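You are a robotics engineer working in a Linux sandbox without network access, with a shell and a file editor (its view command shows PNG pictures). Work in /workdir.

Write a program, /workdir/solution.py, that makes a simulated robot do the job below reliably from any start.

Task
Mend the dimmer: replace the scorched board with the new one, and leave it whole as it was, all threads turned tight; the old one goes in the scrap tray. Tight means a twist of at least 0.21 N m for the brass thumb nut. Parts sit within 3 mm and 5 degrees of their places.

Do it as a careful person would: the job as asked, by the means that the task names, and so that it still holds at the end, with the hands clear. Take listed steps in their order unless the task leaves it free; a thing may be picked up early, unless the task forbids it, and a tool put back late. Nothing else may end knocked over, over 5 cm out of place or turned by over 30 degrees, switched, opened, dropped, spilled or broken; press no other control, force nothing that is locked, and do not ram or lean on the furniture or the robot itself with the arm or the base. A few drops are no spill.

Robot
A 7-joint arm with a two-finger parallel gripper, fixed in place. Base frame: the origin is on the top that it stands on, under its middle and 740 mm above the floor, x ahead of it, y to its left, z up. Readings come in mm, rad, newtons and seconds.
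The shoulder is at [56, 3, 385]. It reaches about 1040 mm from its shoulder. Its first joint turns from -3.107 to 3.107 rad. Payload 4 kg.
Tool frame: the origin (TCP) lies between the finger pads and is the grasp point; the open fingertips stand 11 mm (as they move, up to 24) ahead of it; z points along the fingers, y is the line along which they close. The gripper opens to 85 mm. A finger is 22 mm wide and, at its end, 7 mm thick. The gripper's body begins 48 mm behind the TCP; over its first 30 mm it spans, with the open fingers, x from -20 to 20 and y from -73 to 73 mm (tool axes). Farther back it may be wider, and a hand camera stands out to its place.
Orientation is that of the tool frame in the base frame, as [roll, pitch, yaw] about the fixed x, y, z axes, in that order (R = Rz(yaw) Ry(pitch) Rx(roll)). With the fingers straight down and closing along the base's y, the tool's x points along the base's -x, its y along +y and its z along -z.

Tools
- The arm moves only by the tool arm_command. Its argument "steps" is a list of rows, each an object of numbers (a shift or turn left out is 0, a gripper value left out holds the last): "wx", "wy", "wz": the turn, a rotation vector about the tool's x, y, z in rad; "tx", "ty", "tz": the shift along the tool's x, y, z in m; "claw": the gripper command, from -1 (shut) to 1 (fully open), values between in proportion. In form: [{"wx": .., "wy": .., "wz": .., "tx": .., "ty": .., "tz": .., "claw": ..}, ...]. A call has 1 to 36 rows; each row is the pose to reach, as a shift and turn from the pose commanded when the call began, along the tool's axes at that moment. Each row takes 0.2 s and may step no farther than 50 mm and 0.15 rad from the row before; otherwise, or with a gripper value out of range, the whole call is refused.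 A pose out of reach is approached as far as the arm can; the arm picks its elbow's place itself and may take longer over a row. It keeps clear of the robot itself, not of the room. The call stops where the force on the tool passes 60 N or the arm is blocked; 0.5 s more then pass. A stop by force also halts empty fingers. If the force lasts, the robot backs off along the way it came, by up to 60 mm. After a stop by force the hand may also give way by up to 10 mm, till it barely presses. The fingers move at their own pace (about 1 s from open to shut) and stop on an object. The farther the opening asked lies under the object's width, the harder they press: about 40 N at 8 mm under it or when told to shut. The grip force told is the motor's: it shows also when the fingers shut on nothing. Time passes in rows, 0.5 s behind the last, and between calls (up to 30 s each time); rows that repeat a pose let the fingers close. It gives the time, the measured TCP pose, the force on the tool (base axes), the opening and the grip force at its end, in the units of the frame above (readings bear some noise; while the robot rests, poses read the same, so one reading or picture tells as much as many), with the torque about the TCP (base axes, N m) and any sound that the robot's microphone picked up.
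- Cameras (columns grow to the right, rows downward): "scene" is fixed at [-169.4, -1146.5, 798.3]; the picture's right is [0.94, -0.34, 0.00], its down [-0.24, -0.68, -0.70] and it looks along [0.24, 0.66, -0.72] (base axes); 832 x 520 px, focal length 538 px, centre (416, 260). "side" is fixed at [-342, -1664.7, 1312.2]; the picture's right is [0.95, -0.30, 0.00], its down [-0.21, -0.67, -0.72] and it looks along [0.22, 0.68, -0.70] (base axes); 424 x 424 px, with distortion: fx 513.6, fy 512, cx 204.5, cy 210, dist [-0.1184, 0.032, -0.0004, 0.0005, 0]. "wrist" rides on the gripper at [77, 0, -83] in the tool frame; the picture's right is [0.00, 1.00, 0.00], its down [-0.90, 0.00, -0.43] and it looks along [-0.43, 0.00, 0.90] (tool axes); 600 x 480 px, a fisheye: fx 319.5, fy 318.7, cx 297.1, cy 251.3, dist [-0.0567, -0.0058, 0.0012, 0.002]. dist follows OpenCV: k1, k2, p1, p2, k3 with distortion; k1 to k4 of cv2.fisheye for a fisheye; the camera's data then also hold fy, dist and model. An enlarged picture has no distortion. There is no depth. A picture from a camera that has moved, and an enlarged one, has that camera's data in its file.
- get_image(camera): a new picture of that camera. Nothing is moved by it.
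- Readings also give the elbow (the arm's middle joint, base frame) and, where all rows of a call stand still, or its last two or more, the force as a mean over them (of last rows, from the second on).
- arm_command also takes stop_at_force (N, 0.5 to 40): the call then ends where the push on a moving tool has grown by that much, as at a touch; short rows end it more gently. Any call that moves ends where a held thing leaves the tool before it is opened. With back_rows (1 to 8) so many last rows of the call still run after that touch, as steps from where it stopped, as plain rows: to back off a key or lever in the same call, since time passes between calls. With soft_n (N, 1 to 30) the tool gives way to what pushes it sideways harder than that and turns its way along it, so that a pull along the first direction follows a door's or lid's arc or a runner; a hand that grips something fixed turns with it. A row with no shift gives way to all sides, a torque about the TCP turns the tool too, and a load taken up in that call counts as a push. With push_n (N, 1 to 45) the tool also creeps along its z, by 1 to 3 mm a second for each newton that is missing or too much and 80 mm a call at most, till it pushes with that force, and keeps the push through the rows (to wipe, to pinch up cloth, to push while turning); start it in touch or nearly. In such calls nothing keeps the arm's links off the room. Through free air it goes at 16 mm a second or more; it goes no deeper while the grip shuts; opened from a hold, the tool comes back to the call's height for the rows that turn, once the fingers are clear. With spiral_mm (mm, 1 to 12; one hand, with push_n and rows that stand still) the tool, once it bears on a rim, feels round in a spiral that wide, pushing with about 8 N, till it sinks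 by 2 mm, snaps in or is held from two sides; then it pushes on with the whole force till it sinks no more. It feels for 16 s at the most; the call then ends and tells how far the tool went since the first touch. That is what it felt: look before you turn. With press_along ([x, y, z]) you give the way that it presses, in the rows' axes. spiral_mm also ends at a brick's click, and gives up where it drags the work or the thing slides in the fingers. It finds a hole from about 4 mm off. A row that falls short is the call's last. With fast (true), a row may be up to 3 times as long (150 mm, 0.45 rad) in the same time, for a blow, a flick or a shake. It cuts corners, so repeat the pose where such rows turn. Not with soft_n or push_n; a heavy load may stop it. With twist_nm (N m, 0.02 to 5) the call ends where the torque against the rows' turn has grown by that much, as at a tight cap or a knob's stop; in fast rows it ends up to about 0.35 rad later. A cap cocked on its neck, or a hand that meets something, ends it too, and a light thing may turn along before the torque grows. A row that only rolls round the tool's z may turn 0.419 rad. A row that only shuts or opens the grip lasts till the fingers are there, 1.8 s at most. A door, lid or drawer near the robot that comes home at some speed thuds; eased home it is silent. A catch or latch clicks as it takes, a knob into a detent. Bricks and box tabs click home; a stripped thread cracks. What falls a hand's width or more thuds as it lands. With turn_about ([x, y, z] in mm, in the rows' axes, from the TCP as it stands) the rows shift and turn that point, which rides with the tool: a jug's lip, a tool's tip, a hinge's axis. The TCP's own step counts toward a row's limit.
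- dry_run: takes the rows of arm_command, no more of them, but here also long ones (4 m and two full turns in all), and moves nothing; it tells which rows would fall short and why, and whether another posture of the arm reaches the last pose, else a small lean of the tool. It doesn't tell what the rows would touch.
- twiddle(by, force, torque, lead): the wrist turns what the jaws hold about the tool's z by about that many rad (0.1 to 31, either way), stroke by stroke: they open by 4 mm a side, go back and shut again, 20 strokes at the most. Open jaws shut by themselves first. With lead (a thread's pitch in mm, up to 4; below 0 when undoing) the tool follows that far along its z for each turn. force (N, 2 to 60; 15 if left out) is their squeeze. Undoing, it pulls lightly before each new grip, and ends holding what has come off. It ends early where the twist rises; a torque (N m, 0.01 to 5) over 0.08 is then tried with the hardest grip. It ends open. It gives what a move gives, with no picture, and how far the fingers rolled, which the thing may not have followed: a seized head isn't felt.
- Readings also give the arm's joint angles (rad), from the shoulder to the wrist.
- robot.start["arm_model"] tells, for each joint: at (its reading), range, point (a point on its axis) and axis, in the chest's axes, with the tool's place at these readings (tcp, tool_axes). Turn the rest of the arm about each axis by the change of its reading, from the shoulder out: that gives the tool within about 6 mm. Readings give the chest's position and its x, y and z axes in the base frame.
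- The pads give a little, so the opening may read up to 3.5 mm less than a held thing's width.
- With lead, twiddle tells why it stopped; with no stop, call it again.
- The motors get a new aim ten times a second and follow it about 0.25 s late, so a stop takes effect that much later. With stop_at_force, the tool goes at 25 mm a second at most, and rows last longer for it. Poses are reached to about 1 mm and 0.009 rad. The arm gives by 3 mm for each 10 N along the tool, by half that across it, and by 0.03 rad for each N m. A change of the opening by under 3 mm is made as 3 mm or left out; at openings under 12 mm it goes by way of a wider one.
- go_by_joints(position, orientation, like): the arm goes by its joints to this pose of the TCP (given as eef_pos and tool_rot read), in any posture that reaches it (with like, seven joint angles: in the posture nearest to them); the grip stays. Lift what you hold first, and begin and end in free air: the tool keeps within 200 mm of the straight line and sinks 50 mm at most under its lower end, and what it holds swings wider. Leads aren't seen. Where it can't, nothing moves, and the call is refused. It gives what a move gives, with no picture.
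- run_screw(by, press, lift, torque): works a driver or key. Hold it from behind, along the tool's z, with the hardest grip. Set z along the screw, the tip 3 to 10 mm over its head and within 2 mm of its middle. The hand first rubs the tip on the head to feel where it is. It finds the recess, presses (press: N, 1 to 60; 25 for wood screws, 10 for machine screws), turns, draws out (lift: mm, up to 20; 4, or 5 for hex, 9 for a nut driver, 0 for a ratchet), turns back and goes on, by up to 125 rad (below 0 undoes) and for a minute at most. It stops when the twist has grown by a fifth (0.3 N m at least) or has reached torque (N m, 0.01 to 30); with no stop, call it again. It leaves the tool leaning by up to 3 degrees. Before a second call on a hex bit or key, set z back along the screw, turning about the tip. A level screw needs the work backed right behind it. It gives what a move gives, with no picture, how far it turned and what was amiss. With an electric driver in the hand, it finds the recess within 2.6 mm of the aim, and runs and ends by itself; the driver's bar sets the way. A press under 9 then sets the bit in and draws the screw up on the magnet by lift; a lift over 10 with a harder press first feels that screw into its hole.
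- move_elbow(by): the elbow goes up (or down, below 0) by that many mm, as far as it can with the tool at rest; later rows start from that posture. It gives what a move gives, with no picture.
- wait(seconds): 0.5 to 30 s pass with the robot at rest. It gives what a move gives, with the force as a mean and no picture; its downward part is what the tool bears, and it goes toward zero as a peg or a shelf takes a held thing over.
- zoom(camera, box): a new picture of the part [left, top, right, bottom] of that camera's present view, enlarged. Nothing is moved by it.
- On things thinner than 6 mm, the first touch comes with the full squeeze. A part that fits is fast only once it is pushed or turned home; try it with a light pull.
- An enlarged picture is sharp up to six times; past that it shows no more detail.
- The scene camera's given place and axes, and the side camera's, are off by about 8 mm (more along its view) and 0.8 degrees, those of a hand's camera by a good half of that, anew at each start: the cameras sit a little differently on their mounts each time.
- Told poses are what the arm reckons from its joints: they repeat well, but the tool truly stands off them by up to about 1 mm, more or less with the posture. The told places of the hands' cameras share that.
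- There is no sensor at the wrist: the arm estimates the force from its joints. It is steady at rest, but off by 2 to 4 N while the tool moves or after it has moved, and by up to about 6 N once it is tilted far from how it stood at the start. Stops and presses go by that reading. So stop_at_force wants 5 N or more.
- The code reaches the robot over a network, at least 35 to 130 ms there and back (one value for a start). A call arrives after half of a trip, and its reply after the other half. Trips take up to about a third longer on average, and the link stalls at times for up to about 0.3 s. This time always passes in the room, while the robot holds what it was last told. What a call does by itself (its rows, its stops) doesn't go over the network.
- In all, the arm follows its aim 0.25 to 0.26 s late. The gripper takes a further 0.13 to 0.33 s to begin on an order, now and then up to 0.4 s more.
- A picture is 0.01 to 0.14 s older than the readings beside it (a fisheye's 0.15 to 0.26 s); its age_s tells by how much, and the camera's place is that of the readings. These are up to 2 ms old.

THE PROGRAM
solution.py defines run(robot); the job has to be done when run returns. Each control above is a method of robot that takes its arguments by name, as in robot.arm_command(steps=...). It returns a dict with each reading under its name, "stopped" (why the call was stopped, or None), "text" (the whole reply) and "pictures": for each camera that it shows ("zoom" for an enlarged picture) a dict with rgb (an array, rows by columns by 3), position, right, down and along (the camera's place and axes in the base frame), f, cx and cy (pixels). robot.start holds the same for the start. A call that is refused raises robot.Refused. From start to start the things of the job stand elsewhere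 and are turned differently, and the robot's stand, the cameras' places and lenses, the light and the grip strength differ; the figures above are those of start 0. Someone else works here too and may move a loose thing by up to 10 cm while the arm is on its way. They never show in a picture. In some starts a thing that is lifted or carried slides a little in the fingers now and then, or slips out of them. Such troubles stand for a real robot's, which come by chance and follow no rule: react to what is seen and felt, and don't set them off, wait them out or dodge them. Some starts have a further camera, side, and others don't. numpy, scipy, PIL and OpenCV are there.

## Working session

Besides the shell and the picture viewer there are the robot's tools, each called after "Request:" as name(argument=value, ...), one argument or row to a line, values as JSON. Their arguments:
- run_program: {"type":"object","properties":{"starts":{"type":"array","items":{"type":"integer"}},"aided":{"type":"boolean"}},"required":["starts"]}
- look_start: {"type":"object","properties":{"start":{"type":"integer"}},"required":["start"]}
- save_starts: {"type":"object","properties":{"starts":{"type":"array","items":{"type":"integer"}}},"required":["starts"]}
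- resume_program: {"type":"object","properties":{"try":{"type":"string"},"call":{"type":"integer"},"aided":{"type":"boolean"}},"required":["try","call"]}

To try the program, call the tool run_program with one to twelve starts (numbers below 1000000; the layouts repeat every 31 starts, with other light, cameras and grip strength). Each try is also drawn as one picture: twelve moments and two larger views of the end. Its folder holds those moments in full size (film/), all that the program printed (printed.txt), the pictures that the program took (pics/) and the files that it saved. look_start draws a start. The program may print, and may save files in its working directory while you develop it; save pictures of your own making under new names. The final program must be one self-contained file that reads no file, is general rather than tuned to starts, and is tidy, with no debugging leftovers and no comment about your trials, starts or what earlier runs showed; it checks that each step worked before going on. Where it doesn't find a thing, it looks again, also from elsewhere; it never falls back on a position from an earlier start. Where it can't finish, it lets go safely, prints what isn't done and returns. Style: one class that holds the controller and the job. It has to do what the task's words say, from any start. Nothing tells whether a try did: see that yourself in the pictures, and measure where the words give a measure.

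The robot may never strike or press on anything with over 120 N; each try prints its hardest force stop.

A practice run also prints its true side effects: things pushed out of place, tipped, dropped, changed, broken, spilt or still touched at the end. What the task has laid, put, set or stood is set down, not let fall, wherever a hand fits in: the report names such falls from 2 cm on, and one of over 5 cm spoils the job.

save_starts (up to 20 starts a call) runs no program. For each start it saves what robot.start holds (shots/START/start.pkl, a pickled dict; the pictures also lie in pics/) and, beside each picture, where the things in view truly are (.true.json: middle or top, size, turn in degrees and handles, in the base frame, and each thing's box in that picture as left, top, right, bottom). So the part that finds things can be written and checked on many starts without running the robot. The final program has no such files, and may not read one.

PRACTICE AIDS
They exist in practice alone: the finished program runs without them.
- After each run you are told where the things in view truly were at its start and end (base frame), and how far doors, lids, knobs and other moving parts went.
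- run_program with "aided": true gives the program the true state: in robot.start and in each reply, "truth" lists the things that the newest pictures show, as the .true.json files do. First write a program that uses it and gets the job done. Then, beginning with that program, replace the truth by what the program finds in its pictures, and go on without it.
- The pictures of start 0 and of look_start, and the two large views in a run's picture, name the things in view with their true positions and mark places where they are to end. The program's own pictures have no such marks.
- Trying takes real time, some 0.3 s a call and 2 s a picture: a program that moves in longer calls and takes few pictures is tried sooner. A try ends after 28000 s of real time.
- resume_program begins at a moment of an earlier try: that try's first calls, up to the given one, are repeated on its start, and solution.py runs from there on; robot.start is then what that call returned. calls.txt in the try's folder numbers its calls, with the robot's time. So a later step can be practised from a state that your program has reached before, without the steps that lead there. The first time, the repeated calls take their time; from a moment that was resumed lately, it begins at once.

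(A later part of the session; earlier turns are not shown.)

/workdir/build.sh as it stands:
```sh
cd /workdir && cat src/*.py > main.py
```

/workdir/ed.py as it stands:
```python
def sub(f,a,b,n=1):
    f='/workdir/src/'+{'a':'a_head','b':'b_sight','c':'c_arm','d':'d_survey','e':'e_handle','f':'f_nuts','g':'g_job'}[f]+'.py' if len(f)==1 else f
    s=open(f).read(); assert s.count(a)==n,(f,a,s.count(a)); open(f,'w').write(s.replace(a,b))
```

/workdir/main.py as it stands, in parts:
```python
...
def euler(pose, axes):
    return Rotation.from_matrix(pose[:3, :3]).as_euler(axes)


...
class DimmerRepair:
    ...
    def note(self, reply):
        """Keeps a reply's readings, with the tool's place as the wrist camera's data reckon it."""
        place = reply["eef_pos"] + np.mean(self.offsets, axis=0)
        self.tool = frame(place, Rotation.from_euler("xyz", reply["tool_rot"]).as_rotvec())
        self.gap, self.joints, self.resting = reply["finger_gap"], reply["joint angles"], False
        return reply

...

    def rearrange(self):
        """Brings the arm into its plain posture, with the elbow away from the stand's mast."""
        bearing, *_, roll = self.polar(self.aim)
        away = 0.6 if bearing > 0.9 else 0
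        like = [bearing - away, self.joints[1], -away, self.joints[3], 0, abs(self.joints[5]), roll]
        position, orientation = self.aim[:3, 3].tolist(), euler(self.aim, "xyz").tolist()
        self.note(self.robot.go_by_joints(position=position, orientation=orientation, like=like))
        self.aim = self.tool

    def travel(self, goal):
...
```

View /workdir/runs/051_start123/film.png

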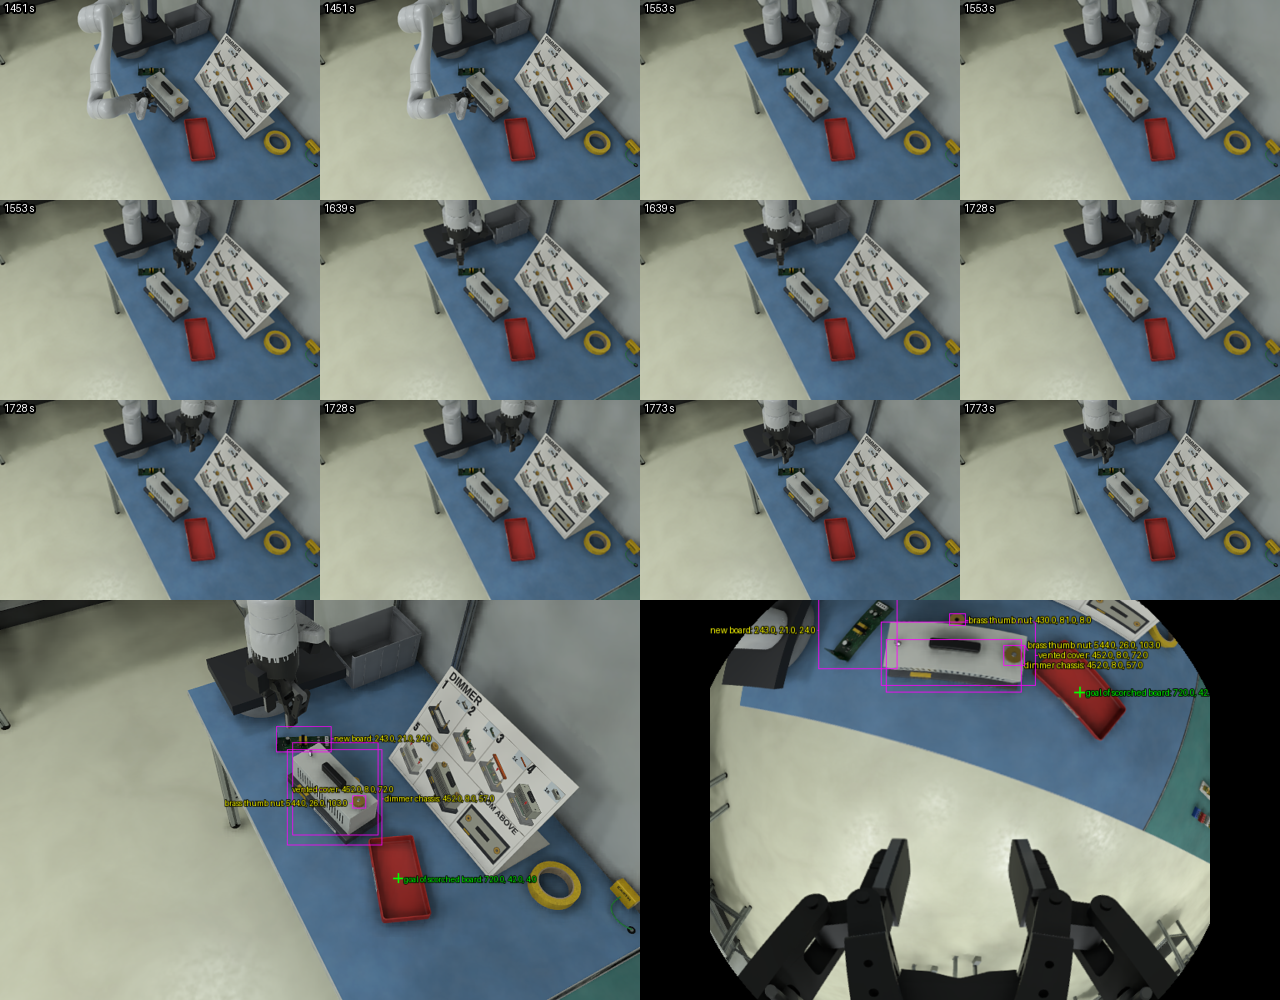

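```bash
cd /workdir; grep -n "def rearrange" src/*.py; python - <<'E'
from ed import sub
import glob
f=[p for p in glob.glob('src/*.py') if 'def rearrange' in open(p).read()][0]
k=f.split('/')[1][0]
sub(k,'''        position, orientation = self.aim[:3, 3].tolist(), euler(self.aim, "xyz").tolist()
        self.note(self.robot.go_by_joints(position=position, orientation=orientation, like=like))
        self.aim = self.tool
''','''        pose = {"position": self.aim[:3, 3].tolist(), "orientation": euler(self.aim, "xyz").tolist()}
        for _ in range(4):
            with suppress(self.robot.Refused):
                self.note(self.robot.go_by_joints(**pose, like=like))
                self.aim = self.tool
                return
''')
E
sh build.sh; awk 'length>100{print FILENAME": "FNR}' main.py; sed -n 1,420p main.py
```

```text
src/c_arm.py:146:    def rearrange(self):
main.py: 825
"""Mends the dimmer: swaps its scorched board for the new one and closes it again.

Lengths are in mm and angles in rad. A pose is a 4 x 4 matrix, in the base frame unless told
otherwise. Every part is modelled as a few upright solids; the same model serves to find it by
its colours, to measure it by its edges and to keep the hand clear of it.
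"""

from contextlib import suppress
from functools import lru_cache, partial
from itertools import groupby, product
from types import SimpleNamespace

import cv2
import numpy as np
from numpy.linalg import inv, norm
from scipy.optimize import least_squares
from scipy.spatial.transform import Rotation


# ---------------------------------------------------------------------------------- geometry

TWELFTHS = np.arange(12) * np.pi / 6


def frame(shift=(0, 0, 0), turn=(0, 0, 0)):
    """The pose with that shift and that turn, given as a rotation vector."""
    pose = np.eye(4)
    pose[:3, :3] = Rotation.from_rotvec(turn).as_matrix()
    pose[:3, 3] = shift
    return pose


def flat(x=0, y=0, z=0, yaw=0):
    """A level pose."""
    return frame((x, y, z), (0, 0, yaw))


def downward(yaw, lean=0):
    """The tool with its fingers down, its camera toward yaw and its fingertips leant that way."""
    return flat(yaw=yaw) @ frame(turn=(np.pi, 0, 0)) @ frame(turn=(0, lean, 0))


def rolled(degrees, y=0, z=0):
    return frame((0, y, z), (np.radians(degrees), 0, 0))


def raised(pose, height):
    return flat(z=height) @ pose


def nudged(pose, change):
    return pose @ frame(change[:3], change[3:])


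def change_between(start, end):
    """The shift and turn, in the axes of start, that nudge it to end."""
    step = inv(start) @ end
    return np.r_[step[:3, 3], Rotation.from_matrix(step[:3, :3]).as_rotvec()]


def euler(pose, axes):
    return Rotation.from_matrix(pose[:3, :3]).as_euler(axes)


def distance(one, other):
    return norm(one[:3, 3] - other[:3, 3])


def heading(pose):
    return np.arctan2(pose[1, 0], pose[0, 0])


def tilt(pose):
    return np.arccos(np.clip(pose[2, 2], -1, 1))


def slant(tool):
    """How far the fingers are from pointing straight down."""
    return np.pi - tilt(tool)


def spun_level(pose):
    """The pose turned about its own z till its x is level."""
    return pose @ flat(yaw=np.arctan2(-pose[2, 0], pose[2, 1]))


def backed(tool, length):
    """The tool drawn back that far, as nearly upward as the plane of its finger pads allows."""
    way = np.array([0, 0, 1]) - tool[:3, 1] * tool[2, 1]
    return flat(*length * way / norm(way)) @ tool


def wrap(angle):
    return (angle + np.pi) % (2 * np.pi) - np.pi


def carry(pose, points):
    """Points given in the frame of the pose, in the frame that the pose is given in."""
    return np.asarray(points, float) @ pose[:3, :3].T + pose[:3, 3]


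def lattice(*axes):
    """The grid of all points with their coordinates out of the axes."""
    return np.stack(np.meshgrid(*axes, indexing="ij"), -1)


def solid(x, y, bottom, top, length, width=None, colours=(), sharp=True):
    """An upright box or, with no width, a cylinder; with no height, a mere marking. Only the
    edges of sharp solids are measured by."""
    return SimpleNamespace(x=x, y=y, bottom=bottom, top=top, length=length, width=width or length,
                           round=width is None, colours=colours, sharp=sharp)


def walls(bottom, top, length, width, thickness, **options):
    x, y = (length - thickness) / 2, (width - thickness) / 2
    return [*[solid(side * x, 0, bottom, top, thickness, width, **options) for side in (-1, 1)],
            *[solid(0, side * y, bottom, top, length, thickness, **options) for side in (-1, 1)]]


def outline(body, z, spacing, grow=0):
    """Points round a solid at the height z, each followed by its tangent."""
    half = np.array([body.length, body.width]) / 2 + grow
    if body.round:
        angles = np.linspace(0, 2 * np.pi, max(12, int(6.3 * half[0] / spacing)), endpoint=False)
        outward = np.c_[np.cos(angles), np.sin(angles)]
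        points, along = outward * half, outward[:, ::-1] * (-1, 1)
    else:
        corners = half * np.array([(1, -1), (1, 1), (-1, 1), (-1, -1), (1, -1)])
        points, along = np.empty((0, 2)), np.empty((0, 2))
        for start, side in zip(corners, np.diff(corners, axis=0)):
            count = int(norm(side) / spacing)
            shares = (np.arange(count) + 1)[:, None] / (count + 1)
            points = np.r_[points, start + shares * side]
            along = np.r_[along, np.tile(side / norm(side), (count, 1))]
    level = np.zeros(len(points))
    return np.c_[points + (body.x, body.y), level + z, along, level]


def rims(body, spacing, grow=0, stretch=0):
    """Points round a solid's bottom and top, moved outward by grow and apart by stretch."""
    ends = body.bottom - stretch, body.top + stretch
    return np.vstack([outline(body, z, spacing, grow)[:, :3] for z in ends])


def covers(body, points, grow=0):
    """Which points lie within the solid's footprint."""
    offset = np.abs(points[..., :2] - (body.x, body.y))
    if body.round:
        return norm(offset, axis=-1) <= body.length / 2 + grow
    return (offset <= np.array([body.length, body.width]) / 2 + grow + 1e-6).all(-1)


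def filling(body, spacing, heights, grow=0):
    """Points all over the solid's footprint at the given heights."""
    axes = [middle + np.linspace(-0.5, 0.5, int(size / spacing) + 2) * max(size + 2 * grow, 0)
            for middle, size in ((body.x, body.length), (body.y, body.width))]
    points = lattice(*axes, heights).reshape(-1, 3)
    points = points[covers(body, points, max(grow, -body.width / 2 + 0.1))]
    return np.r_[points, outline(body, heights[0], spacing, grow)[:, :3]] if body.round else points


def hidden(eye, points, bodies):
    """Which points are out of the eye's sight behind the bodies, given as (pose, solid)."""
    result = np.zeros(len(points), bool)
    for pose, body in bodies:
        angles = TWELFTHS if body.round else TWELFTHS[::3]
        faces = np.r_[np.c_[np.cos(angles), np.sin(angles), 0 * angles], [(0, 0, 1), (0, 0, -1)]]
        half = np.array([body.length, body.width, body.top - body.bottom]) / 2
        extent = np.abs(faces) @ half
        if body.round:
            extent[:-2] = 0.96 * half[0]
        into = inv(pose @ flat(body.x, body.y, body.bottom + half[2]))
        near = carry(into, points) @ faces.T - extent + 0.15
        far = carry(into, eye) @ faces.T - extent + 0.15
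        crossing = near / (near - far + 1e-12)
        enter = np.where(near > far, crossing, 0).max(1)
        leave = np.where(near < far, crossing, 1).min(1)
        result |= (enter < leave) & (half[2] > 0)
    return result


# ------------------------------------------------------------------------------------- models

STUD_X, STUD_TOP, PITCH, THREAD_LENGTH = 94, 113, 1.25, 8
TWIST = 0.27  # N m; a nut counts as tight from 0.21
NUTS = ("first nut", "second nut")
BOARDS = ("old board", "new board")

NUT = [solid(0, 0, 5.4, 16, 28.9, colours=("yellow", "not mat")), solid(0, 0, 16, 16, 8.6),
       solid(0, 0, 0, 5.4, 18, sharp=False), solid(0, 0, 0, 0, 18), solid(0, 0, 0, 0, 10)]
BOARD = [solid(0, 0, 0, 2, 150.4, 50.2, ("green",)), solid(-72.3, 0, 2, 47.5, 1.6, 50, ("green",)),
         solid(0, 0, 4.7, 21.8, 22.3, 18.3, ("yellow",)), solid(0, 0, 2, 23, 10, 24.3),
         solid(66.4, 0, 2, 14.2, 9.3, 26.4, ("light",)), solid(-41.9, 3, 22.8, 22.8, 10.5),
         *[solid(43.3, y, 18.5, 18.5, 8) for y in (-6, 6)]]
SHAPES = {
    "chassis": [solid(0, 0, 0, 24, 250, 116, ("grey",), sharp=False),
                solid(0, 0, 24, 30, 156, 56, ("light",), sharp=False),
                *walls(24, 34, 158, 58, 2),
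                *[solid(x, 0, 24, 79, 15) for x in (-STUD_X, STUD_X)],
                *[solid(x, 0, 79, 112, 8) for x in (-STUD_X, STUD_X)]],
    "stud": [solid(0, 0, 0, 17, 8), solid(0, 0, 18, 18, 6.5)],
    "cover": [solid(0, 0, 0, 71, 230, 86, ("light",)),
              solid(0, 0, 71, 95, 80, 18, ("black",), sharp=False),
              *[solid(x, 0, 71, 71, 10.5) for x in (-STUD_X, STUD_X)]],
    "bar": [solid(0, 0, 0, 11.8, 210.3, 24, ("orange",)),
            *[solid(x, 0, 11.8, 11.8, 9.8) for x in (-STUD_X, STUD_X)]],
    "bench": [],
    "tray": [solid(0, 0, 0, 4, 208, 108, sharp=False), *walls(0, 24, 209, 109, 6, sharp=False),
             solid(0, 0, 25, 25, 209, 109, ("red",)), solid(0, 0, 25, 25, 204.5, 104.5)],
    **dict.fromkeys(NUTS, NUT), **dict.fromkeys(BOARDS, BOARD),
}

# Ranges of log(blue / red), of green against both and of brightness, all measured from the mat's.
COLOURS = {
    "mat": ((-0.14, 0.16), (-0.06, 0.06), (-1.2, 0.6)),
    "grey": ((-0.7, -0.33), (-0.12, 0.07), (-9, 9)),
    "light": ((-0.7, -0.33), (-0.12, 0.07), (-0.1, 9)),
    "black": ((-0.75, -0.25), (-0.15, 0.1), (-9, -0.65)),
    "green": ((-0.95, 0.1), (0.1, 9), (-9, 9)),
    "yellow": ((-9, -0.9), (0.13, 9), (-9, 9)),
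    "orange": ((-9, -1.0), (-0.25, 0.16), (-9, 9)),
    "red": ((-9, -0.9), (-9, -0.25), (-9, 9)),
}

# Where each part sits on the chassis, and how far above that it first meets what guides it.
SEATS = {"cover": flat(z=24), "bar": flat(z=79), **dict.fromkeys(BOARDS, flat(z=30)),
         NUTS[0]: flat(-STUD_X, 0, 95), NUTS[1]: flat(STUD_X, 0, 95)}
ENTRY = {"cover": 20, "bar": 34, **dict.fromkeys(BOARDS, 4), **dict.fromkeys(NUTS, 10)}

# How each part may be gripped: the fingertips' place and yaw, the width there, and a cost.
GRIPS = {
    "cover": [(flat(0, 0, 76.5, yaw), 18, 0) for yaw in (0, np.pi)],
    "bar": [(flat(0, 0, 3, yaw), 24, 0) for yaw in (0, np.pi)],
    **dict.fromkeys(NUTS, [(flat(0, 0, 3, yaw), 29.5, 0) for yaw in TWELFTHS]),
    **dict.fromkeys(BOARDS, [(flat(0, 0, 8.5, yaw), 24.2, 0) for yaw in (0, np.pi)]
                    + [(flat(0, y, 8.5, yaw), 22.3, 0.5 + abs(y) / 4)
                       for y in (0, -9, 9) for yaw in (-np.pi / 2, np.pi / 2)]),
}

# More grips for a part that lies on its side or on its back: the fingertips' frame and the width.
SIDE_GRIPS = {
    "cover": [(rolled(-90 * side, 23 * side, 35.5), 71) for side in (-1, 1)],
    "bar": [(rolled(-90 * side, 3 * side, 5.9), 11.8) for side in (-1, 1)],
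    **dict.fromkeys(BOARDS, [(rolled(-90 * side, 2 * side, 11.5), 23) for side in (-1, 1)]),
    **dict.fromkeys(NUTS, [(rolled(-90 * side, -7 * side, 10.7) @ flat(yaw=np.pi / 2), 29.5)
                           for side in (-1, 1)]
                    + [(rolled(180, 0, 14) @ flat(yaw=yaw), 29.5) for yaw in TWELFTHS[:6]]),
}

# How many degrees from upright a fallen part may be let go: it topples or is turned on from there.
RELEASES = {"cover": (0, 32, 90), "bar": (0, 56, 90), **dict.fromkeys(BOARDS, (0, 50, 90)),
            **dict.fromkeys(NUTS, (0, 28, 104, 180))}

# The kinds of grasp, from the first choice to the last resort.
PLAIN, MAKESHIFT, PINCH = range(3)

# The robot: its stand's plate, foot and mast; the camera and the wrist in the tool frame; its
# links, and how near to the shoulder and how far from it the wrist may go.
STAND = [solid(15, 43, 0, 101, 210, 346), solid(60, 0, 0, 300, 100), solid(-40, 165, 0, 900, 64)]
CAMERA, WRIST = np.array([77, 0, -82.5]), np.array([0, 0, -309.5])
UPPER_ARM, FOREARM, WRIST_RANGE = 421, 314, np.array([254, 724])

# How much wider than a part the fingers open, how high over it they wait, and the room to lift it.
SPREAD, HOVER, LIFT = 20, 55, 120

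# The maps of the bench, and the middles of their cells taken three by three.
CELL, MAP_SPAN = 2, 1020
COARSE = lattice(*[np.arange(3 - MAP_SPAN, MAP_SPAN, 3 * CELL)] * 2, [0])[:, :, 0]
BLOCK = np.ones((3, 3), np.uint8)

# How far a pose may be off, in each shift and turn, when it is fitted to a picture.
LEVEL = (8, 8, 0.01, 1e-5, 1e-5, 0.1)
ON_THREAD = (3, 3, 4, 1e-5, 1e-5, 1e-5)
FREE = (6, 6, 6, 0.2, 0.2, 0.2)
IN_HAND = (4, 0.5, 4, 0.01, 0.1, 0.01)


def hand(gap):
    """The hand's solids in the tool frame: the seven that its camera can see come first."""
    tip = np.interp(gap, (30, 45, 65, 85), (23.5, 21.6, 17.5, 11))
    link = min(40, 73.5 - gap / 2)
    return [*[solid(0, side * (gap / 2 + 5), -5, tip, 22, 10) for side in (-1, 1)],
            *[solid(0, side * (gap / 2 + 10), -40, tip - 26, 28, 19) for side in (-1, 1)],
            *[solid(0, side * (gap + link) / 2, -90, tip - 52, 38, link) for side in (-1, 1)],
            solid(0, 0, -100, -58, 40, 84), solid(0, 0, -90, -48, 38, 146),
            solid(0, 0, -300, -85, 84), solid(-40, 0, -120, -83, 24, 40),
            solid(69, 0, -125, -80, 62, 28), solid(84, 0, -80, -66, 32, 28),
            solid(56, 0, -162, -140, 44, 94), solid(0, 0, -360, -265, 140)]


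def skin(bodies, grow=0):
    """Points all over the solids' surfaces."""
    points = []
    for body in bodies:
        ends = body.bottom - grow, body.top + grow
        points.append(filling(body, 8, ends, grow))
        points += [outline(body, z, 8, grow)[:, :3] for z in np.arange(*ends, 16)]
    return np.vstack(points)


@lru_cache
def hand_skin(gap):
    """Points all over the hand, in the tool frame, with a margin round all but the fingertips."""
    return np.r_[skin(hand(gap)[:2]), skin(hand(gap)[2:], 4)]


def touches(name, points):
    """Whether any of the points, given in the part's frame, is in the part or close beside it."""
    heights = points[:, 2]
    return any(covers(body, points[(body.bottom < heights) & (heights < body.top + 1)], 3).any()
               for body in SHAPES[name] if body.top > body.bottom)


def makeshift_grips(name):
    """Grips for a part that lies on its side or hard by something else, each with the spread."""
    grips = GRIPS[name] + [(tips @ flat(yaw=yaw), width, 0)
                           for tips, width in SIDE_GRIPS[name] for yaw in (0, np.pi)]
    shifts = (0, -45, 45, -80, 80) if name == "bar" else (0,)
    return [(flat(x) @ tips, width, cost + abs(x) / 30 + (SPREAD - spread) / 6, spread)
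            for (tips, width, cost), x, spread in product(grips, shifts, (SPREAD, 8))]


def gripping(tips, lean):
    """The tool's pose with its fingertips at that frame, leant by that angle."""
    pads = tips @ flat(z=7 * np.cos(lean) + 11 * abs(np.sin(lean)))
    return pads @ downward(0, lean) @ flat(z=-16.5)


@lru_cache
def grasps(name, kind=PLAIN):
    """The ways to hold a part, each with the tool's pose in the part's frame and, for a nut, the
    spin that brings the line of the fingers onto its x axis."""
    grips = [(*grip, SPREAD) for grip in GRIPS[name]] if kind == PLAIN else makeshift_grips(name)
    leans, result = np.radians(np.arange(-42 if kind == PLAIN else -56, 43, 7)), []
    for (tips, width, cost, spread), lean in product(grips, leans):
        pose, opening = gripping(tips, lean), min(width + spread, 85)
        if not touches(name, carry(pose, hand_skin(opening))):
            spin = np.arctan2(-tips[1, 1], tips[0, 1]) if name in NUTS else 0
            result.append(SimpleNamespace(
                pose=pose, width=width, play=5, opening=opening, yaw=heading(tips), spin=spin,
                cost=cost + 4 * abs(lean), kind=kind))
    return sorted(result, key=lambda grasp: grasp.cost)


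def pinches(name, pose):
    """Grasps from above, askew or off its middle, for a nut that has come to rest against
    something. It may turn to suit the fingers, so there is much play in their gap."""
    place = *carry(pose, core(name))[:2], carry(pose, skin(NUT))[:, 2].min() + 2.5
    yaws, leans = np.radians(np.arange(0, 360, 10)), np.radians(np.arange(-42, 43, 14))
    return [SimpleNamespace(pose=inv(pose) @ gripping(flat(*place, yaw) @ flat(shift), lean),
                            width=23, play=12, opening=39, spin=0,
                            cost=abs(shift) / 3 + 4 * abs(lean), kind=PINCH)
            for yaw, shift, lean in product(yaws, (0, -5, 5, -10, 10), leans)]


@lru_cache
def lying(name, degrees):
    """The pose of a part that is rolled out of the upright, over the origin and touching down."""
    attitude = rolled(degrees)
    points = carry(attitude, np.vstack([rims(body, 4) for body in SHAPES[name]]))
    return flat(*-(points.min(0) + points.max(0))[:2] / 2, -points[:, 2].min()) @ attitude


def size(name):
    """A part's length, width and height."""
    return np.max([(body.length, body.width, body.top) for body in SHAPES[name]], axis=0)


def core(name):
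    """The middle of a part's main solid."""
    return np.array([0, 0, SHAPES[name][0].bottom + SHAPES[name][0].top]) / 2


def corners(name):
    return lattice((-0.5, 0.5), (-0.5, 0.5), (0, 1)).reshape(-1, 3) * size(name)


def mismatch(name, pose, goal):
    """How far the part's farthest corner is from where it would be at the goal."""
    points = [(0, 0, 0)] if name in NUTS else corners(name)
    return norm(carry(pose, points) - carry(goal, points), axis=1).max()


def cells(points):
    """The index of the map cells under the points."""
    index = np.clip((points[..., :2] + MAP_SPAN) / CELL, 0, 2 * MAP_SPAN / CELL - 1).astype(int)
    return index[..., 0], index[..., 1]


def stamp(heights, bodies, grow):
    """Raises a height map to the tops of the bodies, given as (pose, solid)."""
    for pose, body in (item for item in bodies if item[1].top > item[1].bottom):
        points = carry(pose, rims(body, 2, grow, 0))
        hull = cv2.convexHull(np.stack(cells(points)[::-1], -1).astype(np.int32))
        left, top, width, height = cv2.boundingRect(hull)
        patch = np.zeros((height, width), np.float32)
        cv2.fillConvexPoly(patch, hull - (left, top), points[:, 2].max())
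        window = heights[top:top + height, left:left + width]
        np.maximum(window, patch, out=window)
    return heights


def widened(image, length):
    """The map with its high places grown outward by that length."""
    across = 2 * int(length / CELL) + 1
    return cv2.dilate(image, np.ones((across, across), np.uint8))


def inland(mask):
    """How far each cell lies inside the mask."""
    return CELL * cv2.distanceTransform(mask.astype(np.uint8), cv2.DIST_L2, 5)


# ----------------------------------------------------------------------------------- pictures

def make_view(picture, mount=np.zeros(6)):
    """A picture with its camera's pose; mount is how the camera truly sits against the told one."""
    axes = np.c_[picture["right"], picture["down"], picture["along"]]
    told = frame(picture["position"], Rotation.from_matrix(axes).as_rotvec())
    image = cv2.GaussianBlur(picture["rgb"].astype(np.float32), (0, 0), 0.9)
```

```bash
cd /workdir; python - <<'E'
from ed import sub
sub('c','''        pose = {"position": self.aim[:3, 3].tolist(), "orientation": euler(self.aim, "xyz").tolist()}
        for _ in range(4):
            with suppress(self.robot.Refused):
                self.note(self.robot.go_by_joints(**pose, like=like))
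''','''        place, angles = self.aim[:3, 3].tolist(), euler(self.aim, "xyz").tolist()
        for _ in range(4):
            with suppress(self.robot.Refused):
                self.note(self.robot.go_by_joints(position=place, orientation=angles, like=like))
''')
E
sh build.sh; awk 'length>100{print FILENAME": "FNR}' main.py; sed -n 420,900p main.py
```

```text
    image = cv2.GaussianBlur(picture["rgb"].astype(np.float32), (0, 0), 0.9)
    return SimpleNamespace(
        told=told, pose=nudged(told, mount), image=image, masks={},
        usable=np.ones(image.shape[:2], np.uint8),
        focal=np.array([picture["f"], picture.get("fy") or picture["f"]]),
        centre=np.array([picture["cx"], picture["cy"]]) - 0.5,
        fisheye=picture["dist"] if picture.get("model") == "fisheye" else None)


def project(view, points):
    """The pixels at which the points show."""
    local = (points - view.pose[:3, 3]) @ view.pose[:3, :3]
    slope = local[..., :2] / np.maximum(local[..., 2:], 1e-3)
    if view.fisheye is not None:
        radius = norm(slope, axis=-1, keepdims=True) + 1e-9
        angle = np.arctan(radius)
        slope = slope / radius * angle * np.polyval([*view.fisheye[::-1], 1], angle ** 2)
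    return np.clip(slope * view.focal + view.centre, -5000, 5000)


def sample(image, pixels, mode=cv2.INTER_NEAREST):
    """The image's values at the pixels, zero outside it."""
    count = pixels.size // 2
    spots = np.resize(pixels.astype(np.float32), (count // 256 + 1, 256, 2))
    values = cv2.remap(image, spots, None, mode).reshape(-1, *image.shape[2:])
    return values[:count].reshape(pixels.shape[:-1] + image.shape[2:])


def blank_out(view, pose, bodies):
    """Marks as unusable what the solids at that pose cover, and a fisheye's black corners."""
    for body in bodies:
        pixels = project(view, carry(pose, filling(body, 10, (body.bottom, body.top), 1)))
        cv2.fillConvexPoly(view.usable, cv2.convexHull(pixels.astype(np.int32)), 0)
    if view.fisheye is not None:
        pixels = lattice(*map(np.arange, view.usable.shape))[..., ::-1]
        view.usable[norm((pixels - view.centre) / view.focal, axis=-1) > 0.95] = 0
    view.masks = {}


def colour_mask(view, colour):
    """Which usable pixels have that colour. The blue mat serves as the colour chart."""
    if not view.masks:
        red, green, blue = np.log(view.image + 6).transpose(2, 0, 1)
        tones = np.dstack([blue - red, green - (red + blue) / 2, (red + green + blue) / 3])
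        lit = tones[(view.usable > 0) & (tones[..., 2] > 3.3)]
        counts, blues, greens = np.histogram2d(*lit.T[:2], (30, 16), ((0.1, 1), (-0.1, 0.22)))
        votes = cv2.GaussianBlur(counts, (0, 0), 1) * blues[1:, None] ** 3
        row, column = np.unravel_index(votes.argmax(), votes.shape)
        peak = np.array([blues[row] + 0.015, greens[column] + 0.01])
        mat = lit[(np.abs(lit[:, :2] - peak) < (0.08, 0.04)).all(1)]
        tones -= np.median(mat, 0) if len(mat) > 500 else (0.5, 0.05, 4.6)
        for name, ranges in COLOURS.items():
            view.masks[name] = (cv2.inRange(tones, *zip(*ranges)) > 0) * view.usable
        view.masks["not mat"] = view.usable - view.masks["mat"]
    return view.masks[colour]


def probes(bodies):
    """Where each colour of the bodies shows from above (weight > 0) and just ends (weight < 0)."""
    result = []
    for pose, body in bodies:
        for colour in body.colours if body.length > 4 else ():
            spacing = max(5, (body.length + body.width) / 12)
            inset = min(4, body.width / 8)
            inside = carry(pose, outline(body, body.top, spacing, -inset)[:, :3])
            inside = inside[~hidden(carry(pose, (0, 0, 1e5)), inside, bodies)]
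            around = carry(pose, outline(body, body.top, spacing, inset + 2)[:, :3])
            if len(inside) > 3:
                weight = np.sqrt(body.length + body.width)
                result += [(point, colour, weight / len(inside)) for point in inside]
                result += [(point, colour, -weight / len(around)) for point in around]
    return result


def search(views, bodies, near, span, yaws, shunned=()):
    """The level pose within span of near at which the bodies' colours match the views best.

    Returns it with its score, which is 1 for a perfect match. Places within 20 mm of a shunned
    pose are left out, and of two equal matches the nearer one wins.
    """
    tests, step = probes(bodies), 3 if span < 300 else 5
    border = int(max(norm(point[:2]) for point, _, _ in tests) / step) + 2
    half = int(span / step) + border
    axis = np.arange(-half, half + 1) * step
    ground = lattice(axis, axis, [0])[:, :, 0] + near[:3, 3]
    overhead = [(1 + (norm((ground - view.pose[:3, 3])[..., :2], axis=-1) / 150) ** 2) ** -2
                for view in views]
    maps = {}
    for height, colour in {(round(point[2]), colour) for point, colour, _ in tests}:
        votes, looks = 3e-6, 1e-5
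        for view, weight in zip(views, overhead):
            pixels = project(view, ground + (0, 0, height))
            votes = votes + weight * sample(colour_mask(view, colour), pixels)
            looks = looks + weight * sample(view.usable, pixels)
        maps[height, colour] = cv2.GaussianBlur((votes / looks).astype(np.float32), (0, 0), 0.6)
    places = ground[border:-border, border:-border]
    cost = 0.04 * norm(places - near[:3, 3], axis=-1) / span
    for pose in shunned:
        cost[norm(places[..., :2] - pose[:2, 3], axis=-1) < 20] = 9
    total = sum(max(weight, 0) for _, _, weight in tests)
    count, best = len(places), (None, -9)
    for yaw in yaws:
        score = -cost.astype(np.float32)
        shifts = np.round(carry(flat(yaw=yaw), [test[0] for test in tests]) / step).astype(int)
        for (point, colour, weight), (row, column, _) in zip(tests, shifts + border):
            patch = maps[round(point[2]), colour][row:row + count, column:column + count]
            score += np.float32(weight / total) * patch
        if score.max() > best[1]:
            best = flat(*places[np.unravel_index(score.argmax(), score.shape)], yaw), score.max()
    return best


def facets(body):
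    """Points all over a solid, taken as a box, and their outward normals scaled by their areas."""
    half = np.array([body.length, body.width, body.top - body.bottom]) / 2
    half[:2] *= 0.89 if body.round else 1
    counts = np.clip(np.sqrt(half), 2, 9).astype(int)
    points, normals = [], []
    for axis, side in product(range(3), (-1, 1)):
        axes = [(np.arange(count) + 0.5) * 2 / count - 1 for count in counts]
        axes[axis] = [side]
        face = lattice(*axes).reshape(-1, 3)
        points += list(face * half + (body.x, body.y, body.bottom + half[2]))
        normals += [side * np.eye(3)[axis] * half.prod() / half[axis] / len(face)] * len(face)
    return np.array(points), np.array(normals)


def swarm(score, places, body):
    """Breeds guesses at the pose of a solid that lies near one of the places in any attitude;
    returns the pose, about the solid's middle, that scores best."""
    random = np.random.default_rng(0)
    places = random.choice(places, 4000)
    turns = Rotation.from_euler("xyz", random.uniform(-1, 1, places.shape) * (np.pi, 0.4, np.pi))
    sizes = np.array([body.length, body.width, body.width])
    strides = np.r_[np.sqrt(sizes), 12 / sizes[[1, 0, 0]]]
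    for scatter in np.geomspace(1, 0.1, 14):
        parents = np.tile(np.argsort(-score(places, turns))[:60], 15)
        steps = scatter * strides * random.normal(size=(len(parents), 6))
        steps[:60] = 0
        places = places[parents] + turns[parents].apply(steps[:, :3])
        turns = turns[parents] * Rotation.from_rotvec(steps[:, 3:])
    return frame(places[0], turns[0].as_rotvec())


def visible_edges(view, bodies, pose, others):
    """The points and tangents, in the part's frame, of those edges that the view can show."""
    eye = view.pose[:3, 3]
    edges = []
    for body in bodies:
        if not body.sharp:
            continue
        spacing = 2.5 if body.length < 100 else 4
        edges += [outline(body, z, spacing) for z in {body.top, body.bottom}]
        if body.round:
            toward = carry(inv(pose), eye)[:2] - (body.x, body.y)
            spread = np.arccos(min(1, body.length / 2 / norm(toward)))
            for angle in np.arctan2(toward[1], toward[0]) + np.array([-spread, spread]):
                x, y, _ = carry(flat(body.x, body.y, 0, angle), (body.length / 2, 0, 0))
                heights = np.arange(body.bottom + 2, body.top - 1, 2)
                if norm(toward) > 0.2 * norm(eye - pose[:3, 3]):
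                    edges += [[(x, y, z, 0, 0, 1)] for z in heights]
    edges = np.vstack(edges)
    points = carry(pose, edges[:, :3])
    seen = sample(view.usable, project(view, points)) > 0
    return edges[seen & ~hidden(eye, points, [(pose, body) for body in bodies] + list(others))]


def edge_candidates(view, edges, pose, reach):
    """For each model edge point, the strongest steps in the picture across it, within reach."""
    points = carry(pose, edges[:, :3])
    pixels = project(view, points)
    along = project(view, carry(pose, edges[:, :3] + 0.2 * edges[:, 3:])) - pixels
    along /= norm(along, axis=1, keepdims=True) + 1e-9
    across = along[:, ::-1] * (1, -1)
    scale = norm(points - view.pose[:3, 3], axis=1, keepdims=True) / view.focal[0]
    width = int(np.clip(reach / np.median(scale), 3, 90)) + 2
    steps = np.arange(-width, width + 1)
    strip = (pixels[:, None, None] + across[:, None, None] * steps[:, None, None]
             + along[:, None, None] * np.arange(-2, 3)[:, None])
    profile = sample(view.image, strip, cv2.INTER_LINEAR).mean(2)
    slope = norm(profile[:, 2:] - profile[:, :-2], axis=2) / 2
    before, here, after = slope[:, :-2], slope[:, 1:-1], slope[:, 2:]
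    peak = (here > before) & (here >= after) & (here > 2)
    peak &= sample(view.usable, strip[:, 2:-2, 2]) > 0
    offsets = steps[2:-2] + 0.5 * (before - after) / np.minimum(before - 2 * here + after, -1e-6)
    strength = np.where(peak, here / (here + 6), 0)
    best = np.argsort(-strength, axis=1)[:, :5]
    return (pixels, across * scale, np.take_along_axis(offsets, best, 1) * scale,
            np.take_along_axis(strength, best, 1))


def edge_evidence(view, bodies, others, pose, pivot, reach):
    """The part's edges in one view: its visible edge points, their candidates in the picture, and
    how far each point moves across its edge for each shift and turn of the pivot frame."""
    edges = visible_edges(view, bodies, pose, others)
    if len(edges) < 12:
        return None
    pixels, normals, offsets, strength = edge_candidates(view, edges, pose, reach)
    slopes = np.empty((len(edges), 6))
    for axis, small in enumerate(np.diag([0.1] * 3 + [0.001] * 3)):
        shifted = project(view, carry(nudged(pivot, small) @ inv(pivot) @ pose, edges[:, :3]))
        slopes[:, axis] = ((shifted - pixels) * normals).sum(1) / small[axis]
    return edges, pixels, normals, offsets, strength, slopes


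def rough_step(offsets, strength, slopes, doubt, reach):
    """The step, out of a grid over the three loosest freedoms, that most edges agree with."""
    lever = np.abs(slopes).max(0) + 1e-9
    limits = np.minimum(reach / lever, 2.5 * doubt)
    loose = np.argsort(-limits * lever)[:3]
    steps = np.zeros((13 ** 3, 6))
    steps[:, loose] = lattice(*np.outer(limits[loose], np.linspace(-1, 1, 13))).reshape(-1, 3)
    misses = (offsets - (steps @ slopes.T)[..., None]) / (reach / 6)
    return steps[(strength * np.exp(-0.5 * misses ** 2)).max(2).sum(1).argmax()]


def fit(views, bodies, pose, doubt, reach=6, others=(), pivot=None):
    """Moves a part's pose till its edges lie on the pictures'.

    doubt is how far the pose may be off in each shift and turn of the pivot frame (by default a
    level one along the part). The result holds the pose, the edge points with the pixels and
    normals at which they were seen, and as its quality the share found of those edges that fix
    the part lengthwise or of those that fix it crosswise, whichever is less.
    """
    pivot = flat(*pose[:3, 3], heading(pose)) if pivot is None else pivot
    within, doubt, change = inv(pivot) @ pose, np.array(doubt, float), np.zeros(6)
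    for stage, span in enumerate((reach, 2, 1)):
        moved = nudged(pivot, change)
        evidence = [edge_evidence(view, bodies, others, moved @ within, moved, 1.3 * span)
                    for view in views]
        evidence = [np.concatenate(items) for items in zip(*filter(None, evidence))]
        if not evidence:
            return SimpleNamespace(pose=pose, quality=0)
        edges, pixels, normals, offsets, strength, slopes = evidence
        pixel_size = np.median(norm(normals, axis=1))
        step, widths = np.zeros(6), (0.5, 0.4, 0.3, 0.3)
        if stage == 0:
            step = rough_step(offsets, strength, slopes, doubt, reach)
            widths = (reach / 6, reach / 6, reach / 9, 0.5)
        for width in widths:
            misses = offsets - (slopes @ step)[:, None]
            support = strength * np.exp(-0.5 * (misses / max(width, 0.6 * pixel_size)) ** 2)
            chosen = np.arange(len(edges)), support.argmax(1)
            weighted = slopes.T * support[chosen] / 0.4 ** 2
            step = step + np.linalg.solve(weighted @ slopes + np.diag(doubt ** -2),
                                          weighted @ misses[chosen] - (change + step) / doubt ** 2)
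        change += step
    found = (strength[chosen] > 0) & (np.abs(misses[chosen]) < max(0.5, 1.2 * pixel_size))
    pixels = pixels + normals * (offsets[chosen] / (normals ** 2).sum(1))[:, None]
    telling = slopes[:, :2] ** 2
    quality = ((found @ telling + 1) / (telling.sum(0) + 2)).min()
    return SimpleNamespace(pose=nudged(pivot, change) @ within, quality=quality, edges=edges,
                           found=found, pixels=pixels, normals=normals)


class DimmerRepair:
    """Drives the arm through the repair. A step that goes wrong raises RuntimeError."""

    def __init__(self, robot):
        start = robot.start
        self.robot = robot
        self.shoulder = np.r_[start["arm_model"]["point"][0][:2], 0] + start["chest position"]
        self.offsets = [np.zeros(3)]
        self.note(start)
        self.lens = make_view(start["pictures"]["wrist"])
        self.offsets = [self.lens.told[:3, 3] - carry(self.tool, CAMERA)]
        self.note(start)
        self.camera, self.mount = inv(self.tool) @ self.lens.told, np.zeros(6)
        self.aim, self.opening = self.tool, 85
        self.at, self.mounted = {}, set(SEATS) - {"new board"}
        self.fallen, self.spots, self.claims = set(), {}, {}
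        self.held = self.hold = self.grasp = self.bias = None
        self.ground = np.zeros((2 * MAP_SPAN // CELL,) * 2, np.float32)
        self.mat = self.bench = self.ground > 0

    # ------------------------------------------------------------------------------- the arm

    def note(self, reply):
        """Keeps a reply's readings, with the tool's place as the wrist camera's data reckon it."""
        place = reply["eef_pos"] + np.mean(self.offsets, axis=0)
        self.tool = frame(place, Rotation.from_euler("xyz", reply["tool_rot"]).as_rotvec())
        self.gap, self.joints, self.resting = reply["finger_gap"], reply["joint angles"], False
        return reply

    @staticmethod
    def rows(changes, opening):
        keys = ("tx", "ty", "tz", "wx", "wy", "wz", "claw")
        return [dict(zip(keys, np.r_[change[:3] / 1000, change[3:], opening / 42.5 - 1].tolist()))
                for change in changes]

    def send(self, changes, **options):
        """One call of the arm, to changes from the present aim; returns why it stopped, or None."""
        reply = self.note(self.robot.arm_command(steps=self.rows(changes, self.opening), **options))
        self.aim = nudged(self.aim, changes[-1])
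        miss = change_between(self.aim, self.tool)
        if reply["stopped"] or "push_n" in options or norm(miss[:3]) > 3 or norm(miss[3:]) > 0.03:
            self.aim = self.tool
        short = "near the robot's body" if "robot's body" in reply["text"] else "out of reach"
        return reply["stopped"] or (short if norm(miss[:3]) > 8 else None)

    def follow(self, poses, **options):
        """Goes through the poses, one row for each; returns why the arm stopped, or None."""
        for first in range(0, len(poses), 20):
            changes = [change_between(self.aim, pose) for pose in poses[first:first + 20]]
            if norm(changes[0][:3]) > 49 or norm(changes[0][3:]) > 0.149:
                changes.insert(0, changes[0] / 2)
            stopped = self.send(changes, **options)
            if stopped:
                return stopped
        return None

    def line(self, start, goal, step=45):
        """The poses, one for each row, of a straight move, which is gentler with a part in hand."""
        change = change_between(start, goal)
        step = min(step, 22) if self.held else step
        count = int(max(norm(change[:3]) / step, norm(change[3:]) / 0.135)) + 1
        return [nudged(start, change * (index + 1) / count) for index in range(count)]

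    def move(self, goal):
        return self.follow(self.line(self.aim, goal))

    def creep(self, goal, force, step=2.5):
        """Goes straight and slowly, and stops where the push has grown by that force."""
        return self.follow(self.line(self.aim, goal, step), stop_at_force=force)

    def settle(self, goal):
        """Brings the tool exactly to a pose nearby, in free air."""
        for _ in range(4):
            if self.move(goal):
                raise RuntimeError("the hand was stopped on its approach")
            miss = change_between(self.aim, self.tool)
            if norm(miss[:2]) + 90 * abs(miss[5]) < 0.6 and norm(miss[3:5]) < 0.008:
                return
            self.aim = nudged(self.aim, miss / 2)

    def jaws(self, opening):
        if opening != self.opening:
            self.opening = opening
            self.send([np.zeros(6)])

    def grips(self, width, play=5):
        """Whether the shut fingers have stopped on something about that wide."""
        return abs(self.gap - width) <= play

    def polar(self, pose):
        """A tool pose as bearing, radius, height, two tilts and roll, seen from the shoulder."""
        x, y = pose[:2, 3] - self.shoulder[:2]
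        bearing = np.arctan2(y, x)
        angles = euler(flat(yaw=-bearing) @ pose @ downward(0), "XYZ")
        return np.r_[bearing, np.hypot(x, y), pose[2, 3], angles]

    def from_polar(self, bearing, radius, height, *angles):
        turn = Rotation.from_euler("XYZ", angles).as_rotvec()
        return flat(*self.shoulder[:2], 0, bearing) @ frame((radius, 0, height), turn) @ downward(0)

    def crossing(self, goal):
        """A level way from above the aim to above the goal: straight, but wide of the stand, and
        rolling the way that keeps the last joint within its range."""
        start, end = self.polar(self.aim), self.polar(goal)
        start[5] = self.plain_roll() + wrap(start[5] - self.plain_roll())
        start[2] = end[2] = max(start[2], end[2])
        sweep = (end[0] - start[0]) / np.pi
        count = 50
        for _ in range(2):
            shares = np.linspace(0, 1, count + 1)
            way = start + shares[:, None] * (end - start)
            chord = np.sinc(sweep) / (shares * np.sinc(shares * sweep) / end[1]
                                      + (1 - shares) * np.sinc((1 - shares) * sweep) / start[1])
            way[:, 1] = np.maximum(chord, min(start[1], end[1], 330))
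            poses = [self.from_polar(*place) for place in way]
            steps = [change_between(*pair) for pair in zip(poses, poses[1:])]
            pace = max(max(norm(step[:3]) / 42, norm(step[3:]) / 0.13) for step in steps)
            count = int(pace * count) + 1
        return poses

    def route(self, goal):
        """The way to a goal: up, across just high enough to clear everything, and down."""
        poses, points = self.crossing(goal), self.load_points()
        heights = np.maximum(widened(self.heights(), 14), 45)
        for _ in range(3):
            lack = np.clip(12 - min(self.headroom(pose, points, heights) for pose in poses), 0, 120)
            poses = [self.reachable(raised(pose, lack)) for pose in poses]
        poses = [self.aim, *poses, goal]
        return [pose for pair in zip(poses, poses[1:]) for pose in self.line(*pair)]

    def wrist_is_flipped(self):
        return abs(self.joints[4]) > 1.9

    def plain_roll(self):
        """The last joint's angle as it is, or as it would be if the wrist were not flipped."""
        return wrap(self.joints[6] + np.pi * self.wrist_is_flipped())

    def unflip(self):
        """Turns a flipped wrist back, high up and at a roll that suits both postures."""
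        roll = np.copysign(np.pi / 2, self.plain_roll())
        station = self.from_polar(self.polar(self.aim)[0], 470, 450, 0, 0, roll)
        if self.follow(self.route(station)):
            self.creep(station, 20, 10)
        self.rearrange()

    def rearrange(self):
        """Brings the arm into its plain posture, with the elbow away from the stand's mast."""
        bearing, *_, roll = self.polar(self.aim)
        away = 0.6 if bearing > 0.9 else 0
        like = [bearing - away, self.joints[1], -away, self.joints[3], 0, abs(self.joints[5]), roll]
        place, angles = self.aim[:3, 3].tolist(), euler(self.aim, "xyz").tolist()
        for _ in range(4):
            with suppress(self.robot.Refused):
                self.note(self.robot.go_by_joints(position=place, orientation=angles, like=like))
                self.aim = self.tool
                return

    def travel(self, goal):
        """Goes to a pose anywhere over the bench, keeping the arm in its plain posture."""
        for attempt in range(4):
            if self.wrist_is_flipped():
                self.unflip()
            elif abs(np.sin(self.joints[1]) * np.sin(self.joints[2])) > 0.45:
                self.note(self.robot.move_elbow(by=120))
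            stopped = self.follow(self.route(goal))
            self.check_grip()
            if not stopped and (attempt or not self.wrist_is_flipped()):
                return
            if stopped and "body" in stopped:
                self.rearrange()
            elif stopped and not self.wrist_is_flipped():
                break
        raise RuntimeError(f"the arm was stopped on its way ({stopped})")

    # ------------------------------------------------------------------------ room and reach

    def bodies(self, names):
        return [(self.at[name], body) for name in names for body in SHAPES[name]]

    def standing(self, *apart_from):
        """The names of the parts that stand on the bench or on the chassis."""
        return [name for name in self.at if name != self.held and name not in apart_from]

    def heights(self, *apart_from, shrink=0):
        """A map of how high things stand on the bench. It errs on the large side for the things
        that were only mapped; shrink takes some of that off."""
        bodies = self.bodies(self.standing(*apart_from)) + [(flat(), body) for body in STAND]
        return stamp(-widened(-self.ground, shrink), bodies, 2)

    def load_points(self):
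        """Points on the hand and on what it holds, in the tool frame."""
        points = hand_skin(round(self.gap))
        return np.r_[points, carry(self.hold, skin(SHAPES[self.held]))] if self.held else points

    @staticmethod
    def headroom(pose, points, heights):
        placed = carry(pose, points)
        return (placed[:, 2] - heights[cells(placed)]).min()

    def reachable(self, pose):
        """The tool pose, shifted toward or away from the shoulder if the wrist cannot get there."""
        wrist = carry(pose, WRIST) - self.shoulder
        out = norm(wrist[:2])
        limits = np.sqrt(np.maximum(WRIST_RANGE ** 2 - max(wrist[2], 0) ** 2, 0))
        return flat(*wrist[:2] * (np.clip(out, *limits) / out - 1)) @ pose

    def strain(self, pose):
        """By how much a tool pose asks too much of the wrist's joints. Where the tool slants far,
        they are reckoned for the plain posture, with the elbow up."""
        excess = abs(self.polar(pose)[5]) - 2.45
        if slant(pose) < 0.75:
            return excess
        wrist = carry(pose, WRIST) - self.shoulder
        bend = (norm(wrist) ** 2 + FOREARM ** 2 - UPPER_ARM ** 2) / (2 * FOREARM * norm(wrist))
        pitch = np.arccos(wrist[2] / norm(wrist)) + np.arccos(np.clip(bend, -1, 1))
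        forearm = flat(yaw=np.arctan2(wrist[1], wrist[0])) @ frame(turn=(0, pitch, 0))
        angles = euler(inv(forearm) @ pose @ flat(yaw=np.pi), "ZYZ")
        return max(excess, *np.abs(angles - (0, 1.2, 0)) - (1.8, 0.7, 2.6))

    def workable(self, pose, points, heights, rise=LIFT, slack=0):
        """Whether the tool can stand at that pose, clear of everything, and go straight up."""
        beyond = max(distance(one, self.reachable(one)) for one in (pose, raised(pose, rise)))
        return (beyond < 0.01 + slack and self.strain(pose) < slack / 20
                and self.headroom(pose, points, heights) > 1 - slack)

    # --------------------------------------------------------------------------------- looking
```

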